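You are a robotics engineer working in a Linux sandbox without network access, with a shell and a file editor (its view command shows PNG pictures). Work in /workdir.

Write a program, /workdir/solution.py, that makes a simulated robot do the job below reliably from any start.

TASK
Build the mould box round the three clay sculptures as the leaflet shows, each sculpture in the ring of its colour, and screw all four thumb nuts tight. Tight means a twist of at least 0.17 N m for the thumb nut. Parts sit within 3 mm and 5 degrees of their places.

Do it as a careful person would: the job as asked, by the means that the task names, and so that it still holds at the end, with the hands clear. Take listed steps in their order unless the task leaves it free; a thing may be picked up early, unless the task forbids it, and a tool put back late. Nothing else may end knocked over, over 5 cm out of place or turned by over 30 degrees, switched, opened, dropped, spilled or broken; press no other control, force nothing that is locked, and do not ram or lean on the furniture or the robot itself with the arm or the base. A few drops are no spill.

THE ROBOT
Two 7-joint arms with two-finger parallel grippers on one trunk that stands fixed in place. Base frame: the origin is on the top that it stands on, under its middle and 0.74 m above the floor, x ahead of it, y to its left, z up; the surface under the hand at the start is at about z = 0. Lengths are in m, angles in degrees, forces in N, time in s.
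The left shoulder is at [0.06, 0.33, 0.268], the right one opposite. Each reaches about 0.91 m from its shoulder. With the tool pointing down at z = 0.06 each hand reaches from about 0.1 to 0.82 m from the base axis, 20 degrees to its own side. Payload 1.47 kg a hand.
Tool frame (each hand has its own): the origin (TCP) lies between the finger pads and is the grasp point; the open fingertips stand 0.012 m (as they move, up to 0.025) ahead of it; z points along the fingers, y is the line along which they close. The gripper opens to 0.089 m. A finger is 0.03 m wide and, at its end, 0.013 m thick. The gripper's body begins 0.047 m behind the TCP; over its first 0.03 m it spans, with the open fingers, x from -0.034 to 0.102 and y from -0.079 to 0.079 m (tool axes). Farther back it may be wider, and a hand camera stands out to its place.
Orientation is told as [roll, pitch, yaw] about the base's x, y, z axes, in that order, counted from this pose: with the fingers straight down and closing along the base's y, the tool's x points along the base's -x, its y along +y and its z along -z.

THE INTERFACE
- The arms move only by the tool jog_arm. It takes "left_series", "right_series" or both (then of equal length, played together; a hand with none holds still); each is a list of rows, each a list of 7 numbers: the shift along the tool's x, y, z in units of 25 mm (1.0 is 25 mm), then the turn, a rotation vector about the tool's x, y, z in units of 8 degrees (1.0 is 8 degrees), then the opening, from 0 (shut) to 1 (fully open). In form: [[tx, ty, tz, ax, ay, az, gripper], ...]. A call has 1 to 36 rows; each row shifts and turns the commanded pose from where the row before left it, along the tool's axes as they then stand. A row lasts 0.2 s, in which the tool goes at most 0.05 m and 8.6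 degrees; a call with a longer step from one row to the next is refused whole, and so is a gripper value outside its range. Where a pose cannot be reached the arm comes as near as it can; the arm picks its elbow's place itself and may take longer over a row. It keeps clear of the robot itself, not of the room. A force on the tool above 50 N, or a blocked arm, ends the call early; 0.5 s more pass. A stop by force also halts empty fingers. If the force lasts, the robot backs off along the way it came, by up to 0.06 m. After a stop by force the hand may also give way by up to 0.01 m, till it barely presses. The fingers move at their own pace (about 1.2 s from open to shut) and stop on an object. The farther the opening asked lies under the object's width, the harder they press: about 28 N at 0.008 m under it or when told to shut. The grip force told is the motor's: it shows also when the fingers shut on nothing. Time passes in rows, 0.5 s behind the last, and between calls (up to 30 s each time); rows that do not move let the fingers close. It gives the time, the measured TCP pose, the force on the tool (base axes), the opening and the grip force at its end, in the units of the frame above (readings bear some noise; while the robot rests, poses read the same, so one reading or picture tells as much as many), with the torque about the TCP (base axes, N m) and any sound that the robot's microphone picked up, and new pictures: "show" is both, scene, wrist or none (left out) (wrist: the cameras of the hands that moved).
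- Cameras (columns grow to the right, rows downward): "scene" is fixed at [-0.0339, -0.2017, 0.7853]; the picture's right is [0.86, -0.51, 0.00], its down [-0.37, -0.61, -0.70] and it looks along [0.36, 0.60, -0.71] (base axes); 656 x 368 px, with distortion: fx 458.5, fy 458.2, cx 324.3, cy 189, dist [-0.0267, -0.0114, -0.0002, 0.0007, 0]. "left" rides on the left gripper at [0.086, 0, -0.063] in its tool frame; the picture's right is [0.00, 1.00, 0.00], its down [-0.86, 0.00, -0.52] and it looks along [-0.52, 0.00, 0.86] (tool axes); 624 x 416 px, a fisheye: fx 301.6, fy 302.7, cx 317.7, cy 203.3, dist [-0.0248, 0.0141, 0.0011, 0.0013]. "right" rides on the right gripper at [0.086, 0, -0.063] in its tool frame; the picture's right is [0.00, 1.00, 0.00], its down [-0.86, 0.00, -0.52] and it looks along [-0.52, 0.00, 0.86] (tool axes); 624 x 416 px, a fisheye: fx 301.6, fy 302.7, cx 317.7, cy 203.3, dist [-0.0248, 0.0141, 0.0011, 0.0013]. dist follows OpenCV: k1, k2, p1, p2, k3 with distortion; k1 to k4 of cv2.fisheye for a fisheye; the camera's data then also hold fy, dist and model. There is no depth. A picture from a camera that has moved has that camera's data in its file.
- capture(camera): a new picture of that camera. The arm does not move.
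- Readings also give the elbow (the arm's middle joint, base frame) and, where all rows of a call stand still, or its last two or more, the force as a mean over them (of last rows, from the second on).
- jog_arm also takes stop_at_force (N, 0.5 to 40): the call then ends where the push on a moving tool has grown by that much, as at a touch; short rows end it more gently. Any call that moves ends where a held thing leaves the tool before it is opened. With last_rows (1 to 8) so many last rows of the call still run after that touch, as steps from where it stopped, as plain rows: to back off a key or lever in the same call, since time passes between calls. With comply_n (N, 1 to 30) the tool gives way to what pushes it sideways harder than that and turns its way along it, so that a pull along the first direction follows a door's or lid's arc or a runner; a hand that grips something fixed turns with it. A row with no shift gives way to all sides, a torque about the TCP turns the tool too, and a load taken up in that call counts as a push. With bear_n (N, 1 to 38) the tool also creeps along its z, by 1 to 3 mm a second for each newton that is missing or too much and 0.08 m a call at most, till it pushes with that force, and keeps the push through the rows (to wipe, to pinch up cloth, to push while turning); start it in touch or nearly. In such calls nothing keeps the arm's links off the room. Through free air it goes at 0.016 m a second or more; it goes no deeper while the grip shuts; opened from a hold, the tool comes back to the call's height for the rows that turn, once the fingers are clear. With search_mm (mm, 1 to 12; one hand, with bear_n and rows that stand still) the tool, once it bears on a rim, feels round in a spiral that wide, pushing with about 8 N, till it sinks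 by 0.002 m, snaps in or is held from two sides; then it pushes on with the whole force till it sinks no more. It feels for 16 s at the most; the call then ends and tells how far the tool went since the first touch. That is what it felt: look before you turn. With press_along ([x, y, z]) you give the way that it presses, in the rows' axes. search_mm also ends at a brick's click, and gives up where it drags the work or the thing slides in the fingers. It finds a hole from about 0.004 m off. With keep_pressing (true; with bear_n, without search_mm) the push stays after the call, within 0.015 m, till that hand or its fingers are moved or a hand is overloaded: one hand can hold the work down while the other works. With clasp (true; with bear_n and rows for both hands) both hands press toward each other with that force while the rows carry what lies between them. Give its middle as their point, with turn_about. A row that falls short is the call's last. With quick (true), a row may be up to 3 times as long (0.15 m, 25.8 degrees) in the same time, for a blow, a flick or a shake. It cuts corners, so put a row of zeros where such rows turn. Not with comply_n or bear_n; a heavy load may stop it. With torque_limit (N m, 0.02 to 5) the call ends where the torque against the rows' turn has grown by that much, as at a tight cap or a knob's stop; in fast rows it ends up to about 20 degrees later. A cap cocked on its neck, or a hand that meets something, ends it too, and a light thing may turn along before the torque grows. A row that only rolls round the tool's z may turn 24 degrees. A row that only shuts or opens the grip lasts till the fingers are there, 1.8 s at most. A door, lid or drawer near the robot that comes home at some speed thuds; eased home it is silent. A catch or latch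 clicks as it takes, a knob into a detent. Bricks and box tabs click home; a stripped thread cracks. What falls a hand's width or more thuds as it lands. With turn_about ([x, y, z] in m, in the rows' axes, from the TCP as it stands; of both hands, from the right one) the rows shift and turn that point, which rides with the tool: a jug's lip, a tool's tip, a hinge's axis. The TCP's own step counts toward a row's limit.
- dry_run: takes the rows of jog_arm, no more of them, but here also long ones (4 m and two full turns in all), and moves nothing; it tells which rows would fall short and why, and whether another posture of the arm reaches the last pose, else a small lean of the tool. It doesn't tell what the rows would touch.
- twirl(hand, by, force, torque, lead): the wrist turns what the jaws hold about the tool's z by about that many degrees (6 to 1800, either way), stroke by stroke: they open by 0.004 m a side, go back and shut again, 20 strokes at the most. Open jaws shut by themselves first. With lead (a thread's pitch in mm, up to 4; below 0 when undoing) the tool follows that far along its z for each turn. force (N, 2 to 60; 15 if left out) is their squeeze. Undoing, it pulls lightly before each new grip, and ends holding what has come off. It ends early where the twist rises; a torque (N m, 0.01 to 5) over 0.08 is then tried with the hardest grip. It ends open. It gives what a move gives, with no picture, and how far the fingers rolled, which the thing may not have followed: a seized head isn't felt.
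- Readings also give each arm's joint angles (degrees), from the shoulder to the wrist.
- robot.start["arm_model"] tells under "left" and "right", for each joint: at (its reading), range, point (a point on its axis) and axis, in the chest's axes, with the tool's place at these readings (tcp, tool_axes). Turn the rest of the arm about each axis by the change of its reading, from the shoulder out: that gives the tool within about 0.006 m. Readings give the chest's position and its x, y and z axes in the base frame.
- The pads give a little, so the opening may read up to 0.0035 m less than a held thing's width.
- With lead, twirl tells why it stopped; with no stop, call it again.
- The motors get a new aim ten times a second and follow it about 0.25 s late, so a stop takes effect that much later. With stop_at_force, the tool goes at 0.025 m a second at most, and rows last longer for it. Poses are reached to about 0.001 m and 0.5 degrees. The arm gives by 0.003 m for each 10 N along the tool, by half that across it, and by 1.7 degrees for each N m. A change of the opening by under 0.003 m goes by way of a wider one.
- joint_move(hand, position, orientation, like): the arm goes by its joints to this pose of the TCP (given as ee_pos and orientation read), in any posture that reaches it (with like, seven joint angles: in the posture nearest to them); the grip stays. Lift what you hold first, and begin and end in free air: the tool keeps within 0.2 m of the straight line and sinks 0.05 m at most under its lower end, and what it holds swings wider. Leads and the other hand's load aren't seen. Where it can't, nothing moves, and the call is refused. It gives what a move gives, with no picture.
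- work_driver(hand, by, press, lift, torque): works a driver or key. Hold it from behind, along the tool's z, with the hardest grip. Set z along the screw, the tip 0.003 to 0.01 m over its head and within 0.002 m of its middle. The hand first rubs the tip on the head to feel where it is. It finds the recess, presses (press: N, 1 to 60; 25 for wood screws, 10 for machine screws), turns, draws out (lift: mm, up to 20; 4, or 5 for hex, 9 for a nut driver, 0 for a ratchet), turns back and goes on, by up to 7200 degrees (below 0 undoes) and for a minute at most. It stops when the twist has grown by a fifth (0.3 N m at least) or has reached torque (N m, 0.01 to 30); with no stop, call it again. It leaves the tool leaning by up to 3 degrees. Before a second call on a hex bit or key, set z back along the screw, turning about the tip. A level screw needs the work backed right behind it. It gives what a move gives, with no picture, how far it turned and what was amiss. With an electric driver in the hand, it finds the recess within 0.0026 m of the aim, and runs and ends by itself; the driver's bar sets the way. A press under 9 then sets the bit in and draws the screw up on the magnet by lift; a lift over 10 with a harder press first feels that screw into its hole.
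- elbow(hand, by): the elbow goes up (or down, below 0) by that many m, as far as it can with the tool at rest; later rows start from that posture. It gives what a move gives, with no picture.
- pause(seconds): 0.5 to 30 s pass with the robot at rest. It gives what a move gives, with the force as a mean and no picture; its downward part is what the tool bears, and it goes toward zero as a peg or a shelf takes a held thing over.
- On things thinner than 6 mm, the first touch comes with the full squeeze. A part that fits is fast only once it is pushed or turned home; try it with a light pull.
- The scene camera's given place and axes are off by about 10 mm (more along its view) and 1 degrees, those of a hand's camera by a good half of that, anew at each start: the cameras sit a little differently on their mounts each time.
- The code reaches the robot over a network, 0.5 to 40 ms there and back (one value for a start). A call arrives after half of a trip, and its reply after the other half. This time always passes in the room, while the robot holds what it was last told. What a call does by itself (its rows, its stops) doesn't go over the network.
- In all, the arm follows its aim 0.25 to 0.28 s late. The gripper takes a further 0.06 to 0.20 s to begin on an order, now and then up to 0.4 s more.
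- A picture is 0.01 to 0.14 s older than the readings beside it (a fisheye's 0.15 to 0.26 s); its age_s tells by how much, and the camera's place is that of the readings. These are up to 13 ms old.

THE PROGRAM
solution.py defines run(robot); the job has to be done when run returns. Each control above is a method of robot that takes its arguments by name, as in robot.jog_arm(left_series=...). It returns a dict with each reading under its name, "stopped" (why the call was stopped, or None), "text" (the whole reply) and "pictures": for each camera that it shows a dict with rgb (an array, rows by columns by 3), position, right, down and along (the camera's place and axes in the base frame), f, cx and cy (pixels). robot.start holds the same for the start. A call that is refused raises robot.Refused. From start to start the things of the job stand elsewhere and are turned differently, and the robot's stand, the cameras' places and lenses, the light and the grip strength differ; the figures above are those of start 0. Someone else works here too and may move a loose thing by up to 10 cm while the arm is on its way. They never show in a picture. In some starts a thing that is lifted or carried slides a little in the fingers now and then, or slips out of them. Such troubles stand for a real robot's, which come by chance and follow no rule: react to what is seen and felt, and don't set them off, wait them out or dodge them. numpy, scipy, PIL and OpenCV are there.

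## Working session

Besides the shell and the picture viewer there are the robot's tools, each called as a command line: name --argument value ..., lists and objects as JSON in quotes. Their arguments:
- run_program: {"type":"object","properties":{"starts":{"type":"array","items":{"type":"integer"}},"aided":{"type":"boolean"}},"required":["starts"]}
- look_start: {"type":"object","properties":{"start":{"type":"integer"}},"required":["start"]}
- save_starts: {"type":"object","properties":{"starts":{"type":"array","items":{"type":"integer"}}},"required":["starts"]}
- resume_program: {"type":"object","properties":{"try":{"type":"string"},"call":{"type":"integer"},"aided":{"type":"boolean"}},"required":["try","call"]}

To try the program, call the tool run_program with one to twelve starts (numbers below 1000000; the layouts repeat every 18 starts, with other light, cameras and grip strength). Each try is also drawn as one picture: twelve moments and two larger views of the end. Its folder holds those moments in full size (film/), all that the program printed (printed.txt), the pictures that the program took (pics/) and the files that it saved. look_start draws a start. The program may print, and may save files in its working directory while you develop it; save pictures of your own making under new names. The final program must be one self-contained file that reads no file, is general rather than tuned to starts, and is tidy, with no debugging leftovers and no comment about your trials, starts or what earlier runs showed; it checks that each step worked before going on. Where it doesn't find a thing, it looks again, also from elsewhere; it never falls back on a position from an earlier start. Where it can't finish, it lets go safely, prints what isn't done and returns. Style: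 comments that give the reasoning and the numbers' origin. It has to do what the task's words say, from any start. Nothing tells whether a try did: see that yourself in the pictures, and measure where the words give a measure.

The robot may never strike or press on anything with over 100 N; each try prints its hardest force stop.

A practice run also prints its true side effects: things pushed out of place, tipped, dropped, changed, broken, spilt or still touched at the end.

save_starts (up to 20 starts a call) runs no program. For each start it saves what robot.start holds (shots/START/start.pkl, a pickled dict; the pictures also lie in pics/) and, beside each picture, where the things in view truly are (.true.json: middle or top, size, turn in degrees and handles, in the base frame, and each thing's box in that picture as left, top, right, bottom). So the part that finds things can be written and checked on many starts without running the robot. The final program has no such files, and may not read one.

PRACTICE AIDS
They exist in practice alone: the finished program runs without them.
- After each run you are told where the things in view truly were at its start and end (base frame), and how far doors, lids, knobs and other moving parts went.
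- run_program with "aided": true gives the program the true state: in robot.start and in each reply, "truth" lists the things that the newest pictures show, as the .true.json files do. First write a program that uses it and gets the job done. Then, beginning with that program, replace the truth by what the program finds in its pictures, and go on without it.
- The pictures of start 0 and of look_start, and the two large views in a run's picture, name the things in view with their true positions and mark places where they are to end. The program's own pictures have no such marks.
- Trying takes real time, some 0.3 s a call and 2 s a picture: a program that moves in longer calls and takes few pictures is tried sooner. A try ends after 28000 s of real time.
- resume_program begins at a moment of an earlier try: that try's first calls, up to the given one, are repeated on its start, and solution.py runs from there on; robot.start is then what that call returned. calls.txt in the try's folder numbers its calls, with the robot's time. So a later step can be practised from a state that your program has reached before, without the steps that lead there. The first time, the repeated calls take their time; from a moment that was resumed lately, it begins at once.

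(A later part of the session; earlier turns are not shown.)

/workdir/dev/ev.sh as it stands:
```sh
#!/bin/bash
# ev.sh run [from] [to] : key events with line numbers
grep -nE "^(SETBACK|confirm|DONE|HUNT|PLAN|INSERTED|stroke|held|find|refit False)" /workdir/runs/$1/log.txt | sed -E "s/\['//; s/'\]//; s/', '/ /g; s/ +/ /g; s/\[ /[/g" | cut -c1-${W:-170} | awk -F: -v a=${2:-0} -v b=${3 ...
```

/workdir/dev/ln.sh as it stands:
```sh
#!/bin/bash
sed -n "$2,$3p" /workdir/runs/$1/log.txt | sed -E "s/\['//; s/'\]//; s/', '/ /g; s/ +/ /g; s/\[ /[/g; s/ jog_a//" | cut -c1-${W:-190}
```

```bash
cd /workdir; grep -nE "refit (True|False) [0-9./]+ (base|tray)" runs/015_start1/log.txt | sed -E 's/ +/ /g' | awk '{k=$4; gsub(/\[/,""); x=$5;y=$6; if ((x-px[k])^2+(y-py[k])^2>9) print; px[k]=x;py[k]=y}' | cut -c1-130; W=150 dev/ev.sh 015_start1 420 | grep -vE "find" | head -70
```

```text
16:refit True 0.96/2357 base 346.7 432.7 57. ] yaw -99.9 tilt 0.0 | err  0.7 -0.3 0. ] yaw -100.0 tilt 0
50:refit True 0.83/948 tray 343.7 197.2 15. ] yaw -90.1 tilt 0.0
189:refit True 0.92/201 base 343.9 435.2 57. ] yaw -97.9 tilt 0.0 | err -0.1 -0.8 0. ] yaw -98.0 tilt 0
196:refit False 0.41/177 base 340.7 435.8 57. ] yaw -98.3 tilt 0.0 | err  4.7 -6.2 0. ] yaw -93.0 tilt 0
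214:refit False 0.19/298 tray 344.4 205.4 15. ] yaw -88.8 tilt 0.0
227:refit True 0.74/674 tray 346.6 209.6 15. ] yaw -88.1 tilt 0.0
240:refit True 0.94/1117 base 336.5 441.9 57. ] yaw -92.6 tilt 0.0 | err  0.5 -0.1 0. ] yaw -93.0 tilt 0
749:refit True 0.00/9 base 341.9 442.7 57. ] yaw -91.2 tilt 0.0 | err -16.1 73.7 0. ] yaw -125.0 tilt 0
765:refit False 0.27/276 base 337.4 443.1 57. ] yaw -90.1 tilt 0.0 | err -20.6 74.1 0. ] yaw -125.0 tilt 0
767:refit False 0.41/257 tray 337.8 205.5 15. ] yaw -93.2 tilt 0.0
781:refit True 0.91/536 base 358.8 369.1 57. ] yaw -124.9 tilt 0.0 | err 0.8 0.1 0. ] yaw -125.0 tilt 0
782:refit True 0.60/501 tray 332.1 147.5 15. ] yaw -94.4 tilt 0.0
421:INSERTED long wall True [-0.9 -0.3 0. ]
425:confirm True 0.98/123 off [-0.3 -0.1 -0. ] long wall [285.9 445. 54. ] yaw -91.7 tilt 0.0 | err [0.9 -1. 0. ] yaw -92.0 tilt 0
426:DONE long wall 583s cpu 80
427:PLAN long wall cost 1.0 goal [424. 56. 88. -156. 0. 0. 0.] [348. 19. 97. -110. 0. 0. 0.]
436:SETBACK stopped in row 7 (left hand): the held thing left the tool; the commanded pose is now the measured one
450:HUNT True 0.93/217 0.92/233 0.92/233 0.53/177 long wall [259. 674.7 23. ] yaw -96.4 tilt 91.8 | err [0. 0.7 -0. ] yaw -96.0 tilt 90
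464:confirm False 0.00/231 off [0. 0. 0.] long wall [390. 441.9 54. ] yaw -91.7 tilt 0.0 | err [105. -4.1 0. ] yaw -92.0 tilt 0
465:HUNT True 0.71/463 0.96/1058 0.95/1058 0.23/670 long wall [259.6 674.2 22.5] yaw -96.4 tilt 90.0 | err [0.6 0.2 -0.5] yaw -96.0 tilt 90
466:PLAN long wall cost 25.6 REST tilt 90 [451. 63. 37. -159. -0. -0. 0.] [419. 58. 134. -248. -83. -34. 0.]
479:held 1.00/198 1.00/199 1.00/198 1.00/198 moved [0. 0. 0.] [0. 0. 0.] long wall [294.3 683.1 200.8] yaw -98.2 tilt 89.6 | err [0.3 -0.9 -1.2] yaw 9
486:held 1.00/197 1.00/197 1.00/197 1.00/197 moved [0.4 -0. 0.5] [-0.3 -0.5 0.2] long wall [295.9 684. 90.1] yaw 165.5 tilt 90.0 | err [0.9 -0. -0.9] 
489:INSERTED long wall True [-0.4 0.2 -2. ]
493:confirm False 1.00/81 off [0.4 0. -2.8] long wall [294.6 683.5 76.5] yaw -99.9 tilt 90.0 | err [0.6 -0.5 0.5] yaw 170.0 tilt 90
494:SETBACK the long wall does not sit as it should
506:HUNT True 0.59/96 0.68/105 0.60/88 0.53/91 long wall [356.9 -245.2 64.3] yaw 88.1 tilt 83.2 | err [71.9 -691.2 10.3] yaw -92.0 tilt 0
519:refit False 0.10/1059 long wall [356.9 -245.3 64.3] yaw 88.2 tilt 83.2 | err [71.9 -691.3 10.3] yaw -92.0 tilt 0
521:confirm False 0.00/115 off [0. 0. 0.] long wall [389.7 442.1 54. ] yaw -91.7 tilt 0.0 | err [104.7 -3.9 0. ] yaw -92.0 tilt 0
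522:HUNT False 0.16/459 0.15/556 0.13/551 0.09/428 [([0.285, 0.446, 0.054], 0), ([0.294, 0.684, 0.076], 90)]
523:SETBACK the long wall was not found
535:HUNT True 0.83/178 0.82/192 0.40/174 0.41/158 long wall [293.8 685.2 75.5] yaw -58.1 tilt 90.2 | err [-0.2 1.2 -0.5] yaw 170.0 tilt 90
548:refit False 0.44/885 long wall [294. 684.7 75.5] yaw -58.8 tilt 90.2 | err [-0. 0.7 -0.5] yaw 170.0 tilt 90
550:confirm False 0.00/206 off [0. 0. 0.] long wall [390.1 441.5 54. ] yaw -91.7 tilt 0.0 | err [105.1 -4.5 0. ] yaw -92.0 tilt 0
551:HUNT True 0.53/899 0.54/896 0.50/900 0.31/1069 long wall [294.9 683.5 76.8] yaw -167.1 tilt 90.2 | err [0.9 -0.5 0.8] yaw 170.0 tilt 90
553:PLAN long wall cost 21.8 REST tilt 180 [460. 58. 86. -158. -17. 41. 0.] [401. 61. 84. -161. 14. -43. 0.]
564:held 0.96/96 0.96/99 0.95/97 0.96/95 moved [-0.8 0.2 -2.7] [0. 7.4 -0.3] long wall [254.2 692.7 173. ] yaw -99.8 tilt 172.5 | err [-1.8 -13.3 -2. 
570:held 0.97/100 0.97/103 0.97/101 0.96/98 moved [-1.7 0.2 -1.8] [0.3 9.5 -0.5] long wall [255.1 694.5 57.7] yaw -99.3 tilt 169.6 | err [-0.9 -11.5 -
574:held 0.97/101 0.97/104 0.97/102 0.97/100 moved [-0.5 0.2 -1.2] [-0.1 2.8 0. ] long wall [253.7 694.4 66.5] yaw -100.0 tilt 175.4 | err [-1.3 -11.6
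578:held 0.93/102 0.91/104 0.93/103 0.93/100 moved [-0.6 -0.1 -0.6] [-0.3 2.5 -0.1] long wall [254.2 692.8 68.1] yaw -100.1 tilt 176.3 | err [-0.8 -11
580:SETBACK the long wall does not go into its place
584:held 0.91/97 0.90/99 0.91/97 0.93/96 moved [-1.3 0.4 -3.1] [-0.1 9.3 0.5] long wall [294.1 683.6 199.6] yaw -106.7 tilt 99.5 | err [-0.9 -5.4 16.6
587:held 0.76/91 0.78/94 0.75/93 0.81/90 moved [1.1 0.1 -0.3] [0. -6.1 0.3] long wall [294. 683.8 101. ] yaw 90.1 tilt 83.9 | err [-0. -2.2 21. ] yaw 
590:held 0.74/89 0.72/90 0.70/91 0.78/88 moved [0.8 -0.1 1.4] [0. -4.9 0.2] long wall [294.5 681.4 101.8] yaw 84.7 tilt 83.6 | err [-0.5 -2.6 20.8] ya
593:held 0.62/89 0.62/92 0.65/92 0.62/85 moved [0.3 -0.1 -0.6] [-0.4 -1.2 -0.4] long wall [294.7 682.5 101.7] yaw 96.8 tilt 88.4 | err [-0.3 -4.5 19.7
595:SETBACK the long wall does not go into its place
610:HUNT True 0.70/200 0.67/202 0.67/202 0.64/202 long wall [288.6 711.5 77.9] yaw -55.3 tilt 81.9 | err [-7.4 10.5 1.9] yaw -10.0 tilt 90
623:refit False 0.24/914 long wall [288.4 710.7 77.9] yaw -55.7 tilt 81.9 | err [-7.6 9.7 1.9] yaw -10.0 tilt 90
625:confirm False 0.00/255 off [0. 0. 0.] long wall [389.7 441.9 54. ] yaw -91.6 tilt 0.0 | err [104.7 -4.1 0. ] yaw -92.0 tilt 0
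626:HUNT False 0.31/1044 0.27/1211 0.17/889 0.16/1136 [([0.285, 0.446, 0.054], 0), ([0.296, 0.701, 0.076], 90)]
627:SETBACK the long wall was not found
639:HUNT True 0.51/92 0.52/88 0.43/99 0.45/110 long wall [324.7 -317.9 13.8] yaw -152.3 tilt 63.9 | err [39.7 -763.9 -40.2] yaw -92.0 tilt 0
652:refit False 0.07/869 long wall [324.3 -316.4 13.8] yaw -152.0 tilt 63.9 | err [39.3 -762.4 -40.2] yaw -92.0 tilt 0
654:confirm False 0.00/115 off [0. 0. 0.] long wall [389.4 442.3 54. ] yaw -91.5 tilt 0.0 | err [104.4 -3.7 0. ] yaw -92.0 tilt 0
655:HUNT False 0.08/743 0.07/650 0.06/624 0.06/839 [([0.285, 0.446, 0.054], 0), ([0.296, 0.701, 0.076], 90)]
656:SETBACK the long wall was not found
668:HUNT True 0.82/189 0.82/174 0.83/189 0.78/195 long wall [295.9 702.8 74.9] yaw -73.9 tilt 89.7 | err [-0.1 1.8 -1.1] yaw -10.0 tilt 90
682:confirm False 0.00/195 off [0. 0. 0.] long wall [390. 441.7 54. ] yaw -91.7 tilt 0.0 | err [105. -4.3 0. ] yaw -92.0 tilt 0
683:HUNT True 0.56/898 0.55/894 0.56/899 0.55/899 long wall [297.2 700.7 76.7] yaw 139.5 tilt 90.3 | err [1.2 -0.3 0.7] yaw -10.0 tilt 90
684:PLAN long wall cost 19.0 REST tilt 0 [476. 59. 85. -159. -17. 42. 0.] [401. 61. 84. -161. 14. -43. 0.]
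695:held 1.00/94 1.00/95 0.99/94 0.99/93 moved [2.6 0.4 1.9] [-0.2 2.6 0.1] long wall [253.8 691.3 170.9] yaw -100.2 tilt 2.6 | err [0.8 0.3 -3.1] yaw
703:held 0.99/69 1.00/69 0.99/69 1.00/68 moved [-2.5 0.3 -2.7] [-0. -3. -0.3] long wall [253.1 689.4 53.3] yaw -99.6 tilt 3.0 | err [1.1 0.4 -3.7] yaw
706:INSERTED long wall False [0.2 -0.5 3.2]
710:confirm True 0.92/117 off [0.4 0.3 1.1] long wall [253.2 690.7 45. ] yaw -99.9 tilt 0.0 | err [0.2 1.7 -7. ] yaw 80.0 tilt 6
711:PLAN long wall cost 1.0 goal [409. 62. 88. -162. 0. 0. 0.] [348. 19. 97. -110. 0. 0. 0.]
722:held 0.75/122 0.82/121 0.60/126 0.96/121 moved [-7.5 0.7 -4.6] [-0.2 -6. 0. ] long wall [391.4 439.7 175.1] yaw -91.5 tilt 6.3 | err [0.4 -0.3 4.1
730:held 0.87/107 0.96/106 0.81/108 0.70/107 moved [-0.8 -0.6 1.6] [0.2 -0.8 0.1] long wall [389.9 440.6 111.6] yaw -91.6 tilt 1.1 | err [-0.1 -1.4 2.
733:INSERTED long wall False [0.3 3.5 53.5]
737:confirm True 0.89/115 off [1.3 0.2 0.1] long wall [389.5 441.3 54. ] yaw -91.6 tilt 0.0 | err [0.5 -2.7 -52. ] yaw 88.0 tilt 6
738:DONE long wall 982s cpu 190
739:PLAN clamp frame cost 4.4 goal [478. 44. 41. -122. 0. 0. 0.] [253. 27. 121. -118. 0. 0. 0.]
750:held 0.95/364 0.95/364 0.94/364 0.94/364 moved [0.6 0.2 -1.7] [-0.5 -0.2 -0.3] clamp frame [340.5 445.3 133.6] yaw -91.2 tilt 0.2 | err [0.5 -0.7 
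753:INSERTED clamp frame True [1.6 -0.8 -1.2]
757:confirm False 0.05/494 off [-0.8 0.7 -0.9] clamp frame [337.5 442.8 98. ] yaw -91.6 tilt 0.0 | err [10.5 -44.2 41. ] yaw -70.0 tilt 37
758:SETBACK the clamp frame does not sit as it should
765:refit False 0.27/276 base [337.4 443.1 57. ] yaw -90.1 tilt 0.0 | err [-20.6 74.1 0. ] yaw -125.0 tilt 0
767:refit False 0.41/257 tray [337.8 205.5 15. ] yaw -93.2 tilt 0.0
772:HUNT True 0.87/707 0.70/690 0.77/700 0.71/692 clamp frame [327.7 486.7 58.5] yaw -69.5 tilt 36.9 | err [0.7 -0.3 1.5] yaw -70.0 tilt 37
786:confirm False 0.09/2203 off [-0.3 0. 0.3] clamp frame [358.8 369.1 98. ] yaw -124.9 tilt 0.0 | err [31.8 -117.9 41. ] yaw -70.0 tilt 37
787:HUNT True 0.70/2769 0.91/2883 0.72/2774 0.77/2878 clamp frame [327.7 486.3 58.5] yaw -69.5 tilt 36.9 | err [0.7 -0.7 1.5] yaw -70.0 tilt 37
788:PLAN clamp frame cost 8.7 goal [260. 34. 76. -103. -21. 5. 0.] [262. 14. 116. -139. 10. -11. 0.]
800:held 0.41/350 0.38/360 0.39/350 0.48/350 moved [1.8 0.4 -6.3] [-0.9 -0.9 -0.7] clamp frame [358. 369.5 148.6] yaw -124.6 tilt 2.0 | err [-0. -0.5 
```

View /workdir/runs/015_start1/film.png

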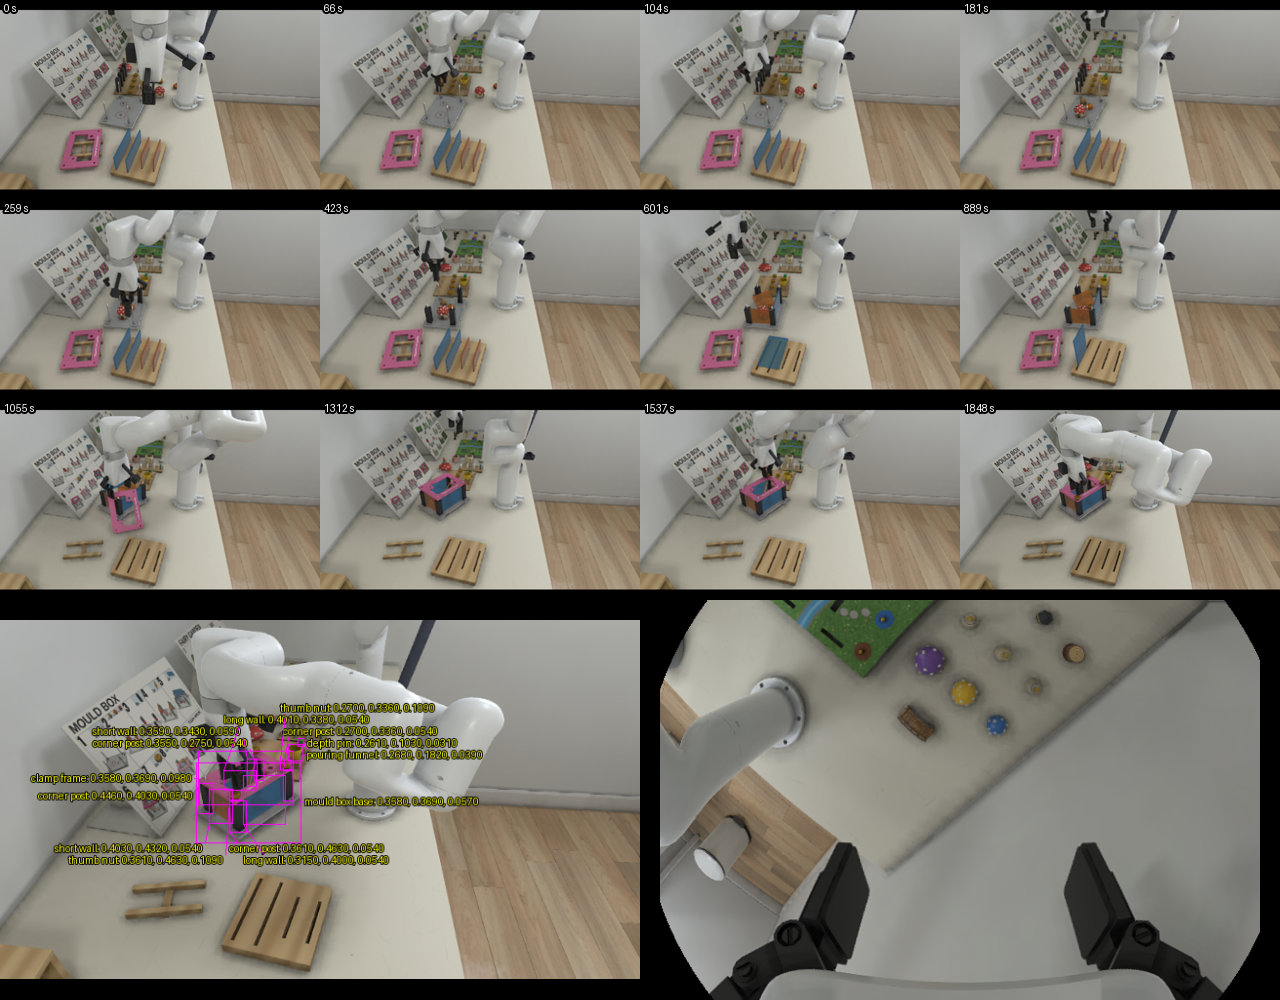

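```bash
cd /workdir; W=170 dev/ln.sh 015_start1 156 212; grep -n -A48 "stroke ends" runs/015_start1/log.txt | head -56 | sed -E 's/ +/ /g; s/p\[.*o\[/o[/' | cut -c1-200
```

```text
 #119 211s L2 stop_a=14.0 p[408.2 119.8 102.4] o[-0.1 -0.2 90. ] F[0.6 0.5 0. ] T-0.01 w21.8 
 #120 215s L17 p[281.5 363.3 202.6] o[0. -0.1 170.1] F[-0.2 0.2 -0.7] T0.04 w21.8 
 #121 capture
refit True 0.95/253 base [347. 432.3 57. ] yaw -99.9 tilt 0.0 | err [1. -0.7 0. ] yaw -100.0 tilt 0
held 0.91/108 0.91/108 0.91/108 0.91/108 moved [0. 0. 0.] [0. 0. 0.] corner post [281.7 363.3 168.4] yaw -9.9 tilt 0.1 | err [-1.3 0.3 0.4] yaw -10.0 tilt 0
 #122 217s L5 stop_a=7.0 p[282.8 363.6 193.3] o[0. -0.2 170. ] F[-0.3 -0.4 -0.7] T-0.01 w21.8 
 #123 218s L2 p[282.8 364.6 192.9] o[0. -0.2 170.1] F[-0.1 -0.7 -0.5] T-0.03 w21.8 
 #124 218s L2 p[281.8 364.3 192.8] o[0. -0.1 170.1] F[0.2 0.2 -1. ] T0.04 w21.8 
 #125 220s L13 stop_a=7.0 p[281.2 364.6 186.5] o[0. -0.2 170.1] F[-0.7 0. 0.9] T0.0 w21.8 STOP row 2 : force 
 #126 capture
refit True 0.96/239 base [346.7 432.5 57. ] yaw -99.8 tilt 0.0 | err [-0.3 -0.5 0. ] yaw -100.0 tilt 0
held 0.90/108 0.90/108 0.91/108 0.90/108 moved [-0. 0.4 0.3] [-0.1 0.7 0.1] corner post [280.8 364.3 152. ] yaw -10.0 tilt 0.7 | err [-1.2 -0.7 -0. ] yaw -10.0 tilt 0
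 #127 221s L4 stop_a=7.0 p[283.2 364.1 194.3] o[0.1 -0.6 170.1] F[-0.2 -0. -0.5] T-0.02 w21.8 
 #128 222s L2 p[282.7 365. 194. ] o[0.1 -0.6 170.1] F[0.1 -0.2 -0.1] T0.0 w21.8 
 #129 224s L13 stop_a=7.0 p[282.7 365.4 187. ] o[0.1 -0.6 170.1] F[-0.4 -0.3 -0.4] T-0.03 w21.8 STOP row 2 : force 
 #130 232s L3 bear_n=6 search=4 p[281.1 365.1 107. ] o[0.2 0.1 170.6] F[-0.7 0.2 0.1] T0.03 w21.8 {'the left tool went since the first touch': [-0.0017, -0.0004, -0.0796]
 #131 234s L5 stop_a=7.0 p[281.2 365.3 88.4] o[0.2 0.1 170.6] F[-0.4 -0.5 0.8] T0.0 w21.8 STOP row 4 : force 
INSERTED corner post True [-0.7 0.7 0.2]
 #132 235s L1 p[281.2 365.3 88.3] o[0.2 0.1 170.6] F[-0.2 -0.1 0.1] T-0.02 w35.9 
 #133 237s L7 p[280. 364.8 154.8] o[0.2 0.1 170.6] F[-0.4 0.1 0. ] T0.0 w35.9 
 #134 capture
confirm True 0.92/146 off [-1.3 0.3 -1.3] corner post [282.2 364.4 54. ] yaw -9.8 tilt 0.0 | err [0.2 -0.6 0. ] yaw -10.0 tilt 0
DONE corner post 237s cpu 39
PLAN corner post cost 2.6 goal [353. -9. 83. -81. 0. 0. 0.] [312. 37. 89. -137. 0. 0. 0.]
 #136 242s L17 p[406.3 274.8 121.2] o[0.1 0. -90.1] F[0.4 0.1 -0.4] T-0.02 w35.9 
 #137 capture
refit True 0.85/426 tray [343.3 196.6 15. ] yaw -90.4 tilt 0.0
refit True 0.92/142 corner post [408.8 273.7 48. ] yaw -90.0 tilt 0.0 | err [-0.2 -1.3 0. ] yaw -90.0 tilt 0
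 #138 244s L6 stop_a=7.0 p[408.2 273.2 83.7] o[0.1 0. -90.1] F[-0.1 -0.4 0. ] T0.01 w35.9 
 #139 246s L1 p[408.2 273.2 83.7] o[0.1 0. -90.1] F[0.2 -0.3 -0.1] T-0.02 w21.6 
 #140 247s L2 stop_a=14.0 p[409.2 272.2 102.8] o[0.1 0. -90.1] F[-0.8 -0.1 1.1] T0.0 w21.6 
 #141 250s L14 p[309.9 515.8 206.2] o[0.9 -0.1 -100. ] F[5.3 -1.6 0.6] T-0.05 w22.3 
 #142 capture
refit True 0.92/201 base [343.9 435.2 57. ] yaw -97.9 tilt 0.0 | err [-0.1 -0.8 0. ] yaw -98.0 tilt 0
held 0.73/93 0.64/95 0.63/95 0.65/93 moved [0.8 2.8 4.1] [-1.8 0.4 0.5] corner post [312.2 516.4 166.4] yaw -100.5 tilt 2.7 | err [-0.8 -0.6 14.4] yaw -100.0 tilt 4
 #143 252s L4 stop_a=7.0 p[304.1 518.6 199.7] o[-1. -0.3 -97.7] F[5. -0.9 0.5] T-0.01 w22.3 
 #144 253s L2 p[303.1 519.2 199. ] o[-1. -0.4 -97.6] F[5.1 -2.1 1. ] T-0.02 w22.3 
 #145 254s L2 p[301.3 519.2 199.3] o[-0.9 -0.3 -97.6] F[5.8 -1.5 0.9] T0.03 w22.3 
 #146 257s L13 stop_a=7.0 p[301.8 523.1 138.9] o[-1.7 0. -97.5] F[1.7 0.5 1. ] T-0.01 w22.3 STOP row 8 : force 
 #147 capture
refit False 0.41/177 base [340.7 435.8 57. ] yaw -98.3 tilt 0.0 | err [4.7 -6.2 0. ] yaw -93.0 tilt 0
SETBACK the base is not where it was
 #148 259s L2 stop_a=14.0 p[302.4 523.1 158.8] o[-1.8 -0.1 -97.5] F[0. -0.2 -0.8] T-0.01 w22.3 
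 #149 262s L13 p[409.5 274.2 206.9] o[0. -0.4 -90.2] F[-0.3 -0.4 -0.1] T0.03 w22.3 
 #150 capture
refit True 0.76/177 tray [342.8 197.3 15. ] yaw -90.1 tilt 0.0
held 0.71/97 0.70/97 0.69/95 0.52/97 moved [8. 2.5 0.1] [-1.6 7.5 0.5] corner post [410.9 277.2 170.7] yaw -90.6 tilt 7.3 | err [-1.1 2.2 18.7] yaw -90.0 tilt 5
 #151 267s L13 stop_a=7.0 p[407.4 274.4 109.7] o[-1.6 -7.9 -89.2] F[-0.6 -0.9 -1.3] T-0.01 w22.3 
 #152 268s L2 p[407.7 277. 110.2] o[-1.5 -8. -89.2] F[1.2 -1.6 0.2] T-0.02 w22.3 
 #153 270s L5 stop_a=7.0 p[407.9 277.8 103.1] o[-1.6 -7.8 -89.2] F[-0.4 -1.3 -0.1] T0.0 w22.0 STOP row 2 : force 
 #154 capture
refit True 0.80/293 tray [343.4 199.4 15. ] yaw -89.5 tilt 0.0
held 0.46/91 0.41/90 0.66/87 0.43/91 moved [-8.2 -0.9 0.2] [0.5 -7.2 -0.2] corner post [407.8 273. 67.4] yaw -89.4 tilt 7.5 | err [0.8 2. 18.4] yaw -89.0 tilt 11
 #155 271s L4 stop_a=7.0 p[406.9 277.4 108.8] o[-0.8 -0.3 -89.2] F[0.2 -0.2 -0.3] T-0.01 w22.0 
 #156 272s L5 stop_a=7.0 p[406.8 277.1 102.7] o[-0.9 -0.3 -89.2] F[0.2 0.1 0.6] T0.01 w22.0 STOP row 2 : force 
 #157 290s L3 bear_n=6 search=4 p[408.1 276.8 102.3] o[-0.8 0.2 -88.8] F[-0.2 -0.1 5.4] T-0.04 w22.0 {'the left tool went since the first touch': [0.001, 0.0, -0.0001]}
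 #158 291s L5 stop_a=7.0 p[407.4 276.1 102.5] o[-0.7 0. -88.8] F[0.4 0.9 1.8] T0.03 w22.0 STOP row 2 : force 
1076:stroke ends [-30.0, -330.0]
1077- #789 1485s jog_a L1 o[ 0.2 -0.1 169.5] F[-0.1 -0.3 0.4] T-0.01 w24.4 
1078- #790 1487s jog_a L7 torque=0.12 bear_n=3 o[-0.2 -0.2 19.3] F[2.7 0.2 2.8] T0.0 w23.9 
1079- #791 1488s jog_a L1 o[ 0. 0.3 19.8] F[0.4 0.1 0.3] T0.02 w35.9 
1080- #792 1491s jog_a L13 o[ -0.2 0.1 -39.8] F[ 0.6 -0.7 -0.1] T0.03 w35.9 
1081- #793 1492s jog_a L1 o[ -0.1 0.1 -40.2] F[ 1. 1.7 -0.1] T0.04 w24.6 
1082- #794 1496s jog_a L13 torque=0.12 bear_n=3 o[ 0. -0.2 19.7] F[-0.9 1. 3.2] T0.01 w24.6 
1083- #795 1497s jog_a L1 o[ 0. -0.2 19.6] F[-0.1 0.4 0.9] T0.01 w35.7 
1084- #796 1500s jog_a L13 o[ 0. 0.3 -40. ] F[0.5 0. 0.2] T0.01 w35.7 
1085- #797 1502s jog_a L1 o[ 0.1 0.2 -40.5] F[0.7 1.5 0. ] T0.0 w24.9 
1086- #798 1505s jog_a L13 torque=0.12 o[ 0. 0.1 19.4] F[-3.3 -0.7 -0.4] T0.03 w24.7 
1087- #799 1506s jog_a L1 o[ 0. 0. 19.7] F[-0.9 -0.1 -0.6] T0.02 w36.6 
1088- #800 1509s jog_a L13 o[ -0.1 0.1 -40.2] F[ 0.5 -1. -0.6] T0.01 w36.6 
1089- #801 1510s jog_a L1 o[ -0.1 0.1 -40.3] F[0.4 0.5 0. ] T-0.02 w24.0 
1090- #802 1513s jog_a L13 torque=0.12 o[ 0. -0.1 19.6] F[ 0.4 1.9 -0.1] T-0.03 w23.5 
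1091- #803 1514s jog_a L1 o[ 0. -0.1 19.6] F[ 0.1 0.4 -0.7] T-0.02 w35.7 
1092- #804 1518s jog_a L13 o[ -0.1 0.2 -40.3] F[-0.3 0.3 -0.4] T0.0 w35.7 
1093- #805 1519s jog_a L1 o[ -0.2 0.2 -40.3] F[-0.4 -0.5 0.1] T0.05 w24.8 
1094- #806 1522s jog_a L13 torque=0.12 o[ 0.1 0.3 19.4] F[-1.6 3.6 0.2] T-0.05 w24.0 
1095- #807 1523s jog_a L1 o[ 0.1 0.3 19.4] F[-0.1 0.5 -0.2] T0.01 w35.7 
1096- #808 1526s jog_a L13 o[ -0.2 0.2 -40. ] F[-0.3 0. -0.1] T-0.03 w35.7 
1097- #809 1528s jog_a L1 o[ -0.2 0.2 -40.1] F[-0.3 -0.1 -0. ] T0.02 w24.7 
1098- #810 1531s jog_a L13 torque=0.12 o[ 0.1 0.3 19.3] F[-2.7 0.3 -0.1] T-0.01 w24.7 
1099- #811 1532s jog_a L1 o[ 0. 0.2 19.6] F[-1.1 0.2 -0.2] T-0.03 w35.4 
1100- #812 1535s jog_a L13 o[ -0.1 0.2 -40.1] F[ 0. 0.3 -0.1] T-0.02 w35.4 
1101- #813 1536s jog_a L1 o[ 0. 0.2 -40.2] F[0.2 0.4 0.1] T0.02 w24.5 
1102- #814 1545s jog_a L31 torque=0.12 o[ 0.1 0.1 19.6] F[ 0. -1.1 1.5] T-0.02 w23.8 
1103- #815 1546s jog_a L1 o[ 0. 0.1 19.6] F[-0.2 0. 0.1] T0.01 w36.0 
1104- #816 1550s jog_a L13 o[ -0.1 0.2 -40.3] F[ 0. -0.4 0.2] T0.01 w36.0 
1105- #817 1551s jog_a L1 o[ -0.1 0.2 -40.2] F[-0.1 0. -0. ] T0.03 w25.0 
1106- #818 1557s jog_a L31 torque=0.12 o[ 0.1 0.2 81.4] F[-1.1 -0.3 0. ] T-0.12 w23.7 STOP row 26 : the torque grew by the amount asked 
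1107- #819 1570s twirl hand=left by=1080 force=20 torque=0.25 lead=0.8 o[ 0.1 0. 56.5] F[ 0.1 0. -0.1] T0.02 w36.1 STOP the twist at the wrist rose to the torque asked for {'fingers rolled': 2.0, 'str
1108- #820 1570s jog_a L1 o[ 0.1 0. 56.5] F[-0. 0.1 0.3] T-0.04 w40.0 
1109- #821 1572s jog_a L6 o[ 0.1 0. 56.5] F[-0.2 0.3 0. ] T-0.01 w40.0 
1110-DONE thumb nut 1572s cpu 392
1111-PLAN thumb nut cost 2.7 goal [ 317. -29. 38. -200. 0. 0. 0.] [ 211. 2. 136. -187. 0. 0. 0.]
1112- #823 1578s jog_a L14 o[ 0. -0.1 130.6] F[ 0.4 -0.1 -0.5] T-0.03 w38.8 
1113- #824 capture
1114-refit False 0.36/175 tray [332. 147.4 15. ] yaw -95.3 tilt 0.0
1115-SETBACK the tray is not where it was
1116- #826 1580s jog_a L9 o[ 0.1 0.1 135.1] F[-0. -0.3 0.1] T0.0 w88.7 
1117- #827 capture
1118- #829 1583s jog_a L12 o[ -0.1 0. -174.8] F[-0.2 0.6 0.2] T0.02 w88.7 
1119- #830 capture
1120- #832 1586s jog_a L12 o[ 0.2 -0.2 -124.8] F[-0.3 0.7 0.1] T0.01 w88.7 
1121- #833 capture
1122-refit True 0.96/279 base [357.6 369.3 57. ] yaw -125.3 tilt 0.0 | err [-0.4 0.3 0. ] yaw -125.0 tilt 0
1123-refit True 0.56/232 tray [332.5 147.3 15. ] yaw -94.1 tilt 0.0
1124-refit True 0.00/0 rack [233.1 694.5 8.5] yaw -99.5 tilt 0.0
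--
1166:stroke ends [-30.0, -330.0]
1167- #869 1638s jog_a L1 o[ -0.1 -0.1 -178.6] F[-0.4 1.2 -0.1] T0.0 w25.0 
1168- #870 1640s jog_a L7 torque=0.12 bear_n=3 o[ 0.2 -0.1 31.4] F[-1.1 0.1 3.7] T0.04 w24.3 
1169- #871 1642s jog_a L1 o[ 0.2 -0.1 31.4] F[0.2 0.2 0.6] T-0.02 w36.5 
1170- #872 1645s jog_a L13 o[ 0. 0.3 -28. ] F[0.6 0. 0.3] T0.01 w36.5 
1171- #873 1646s jog_a L1 o[ 0.1 0.3 -28.5] F[0.4 1.3 0.1] T-0.01 w24.8 
```

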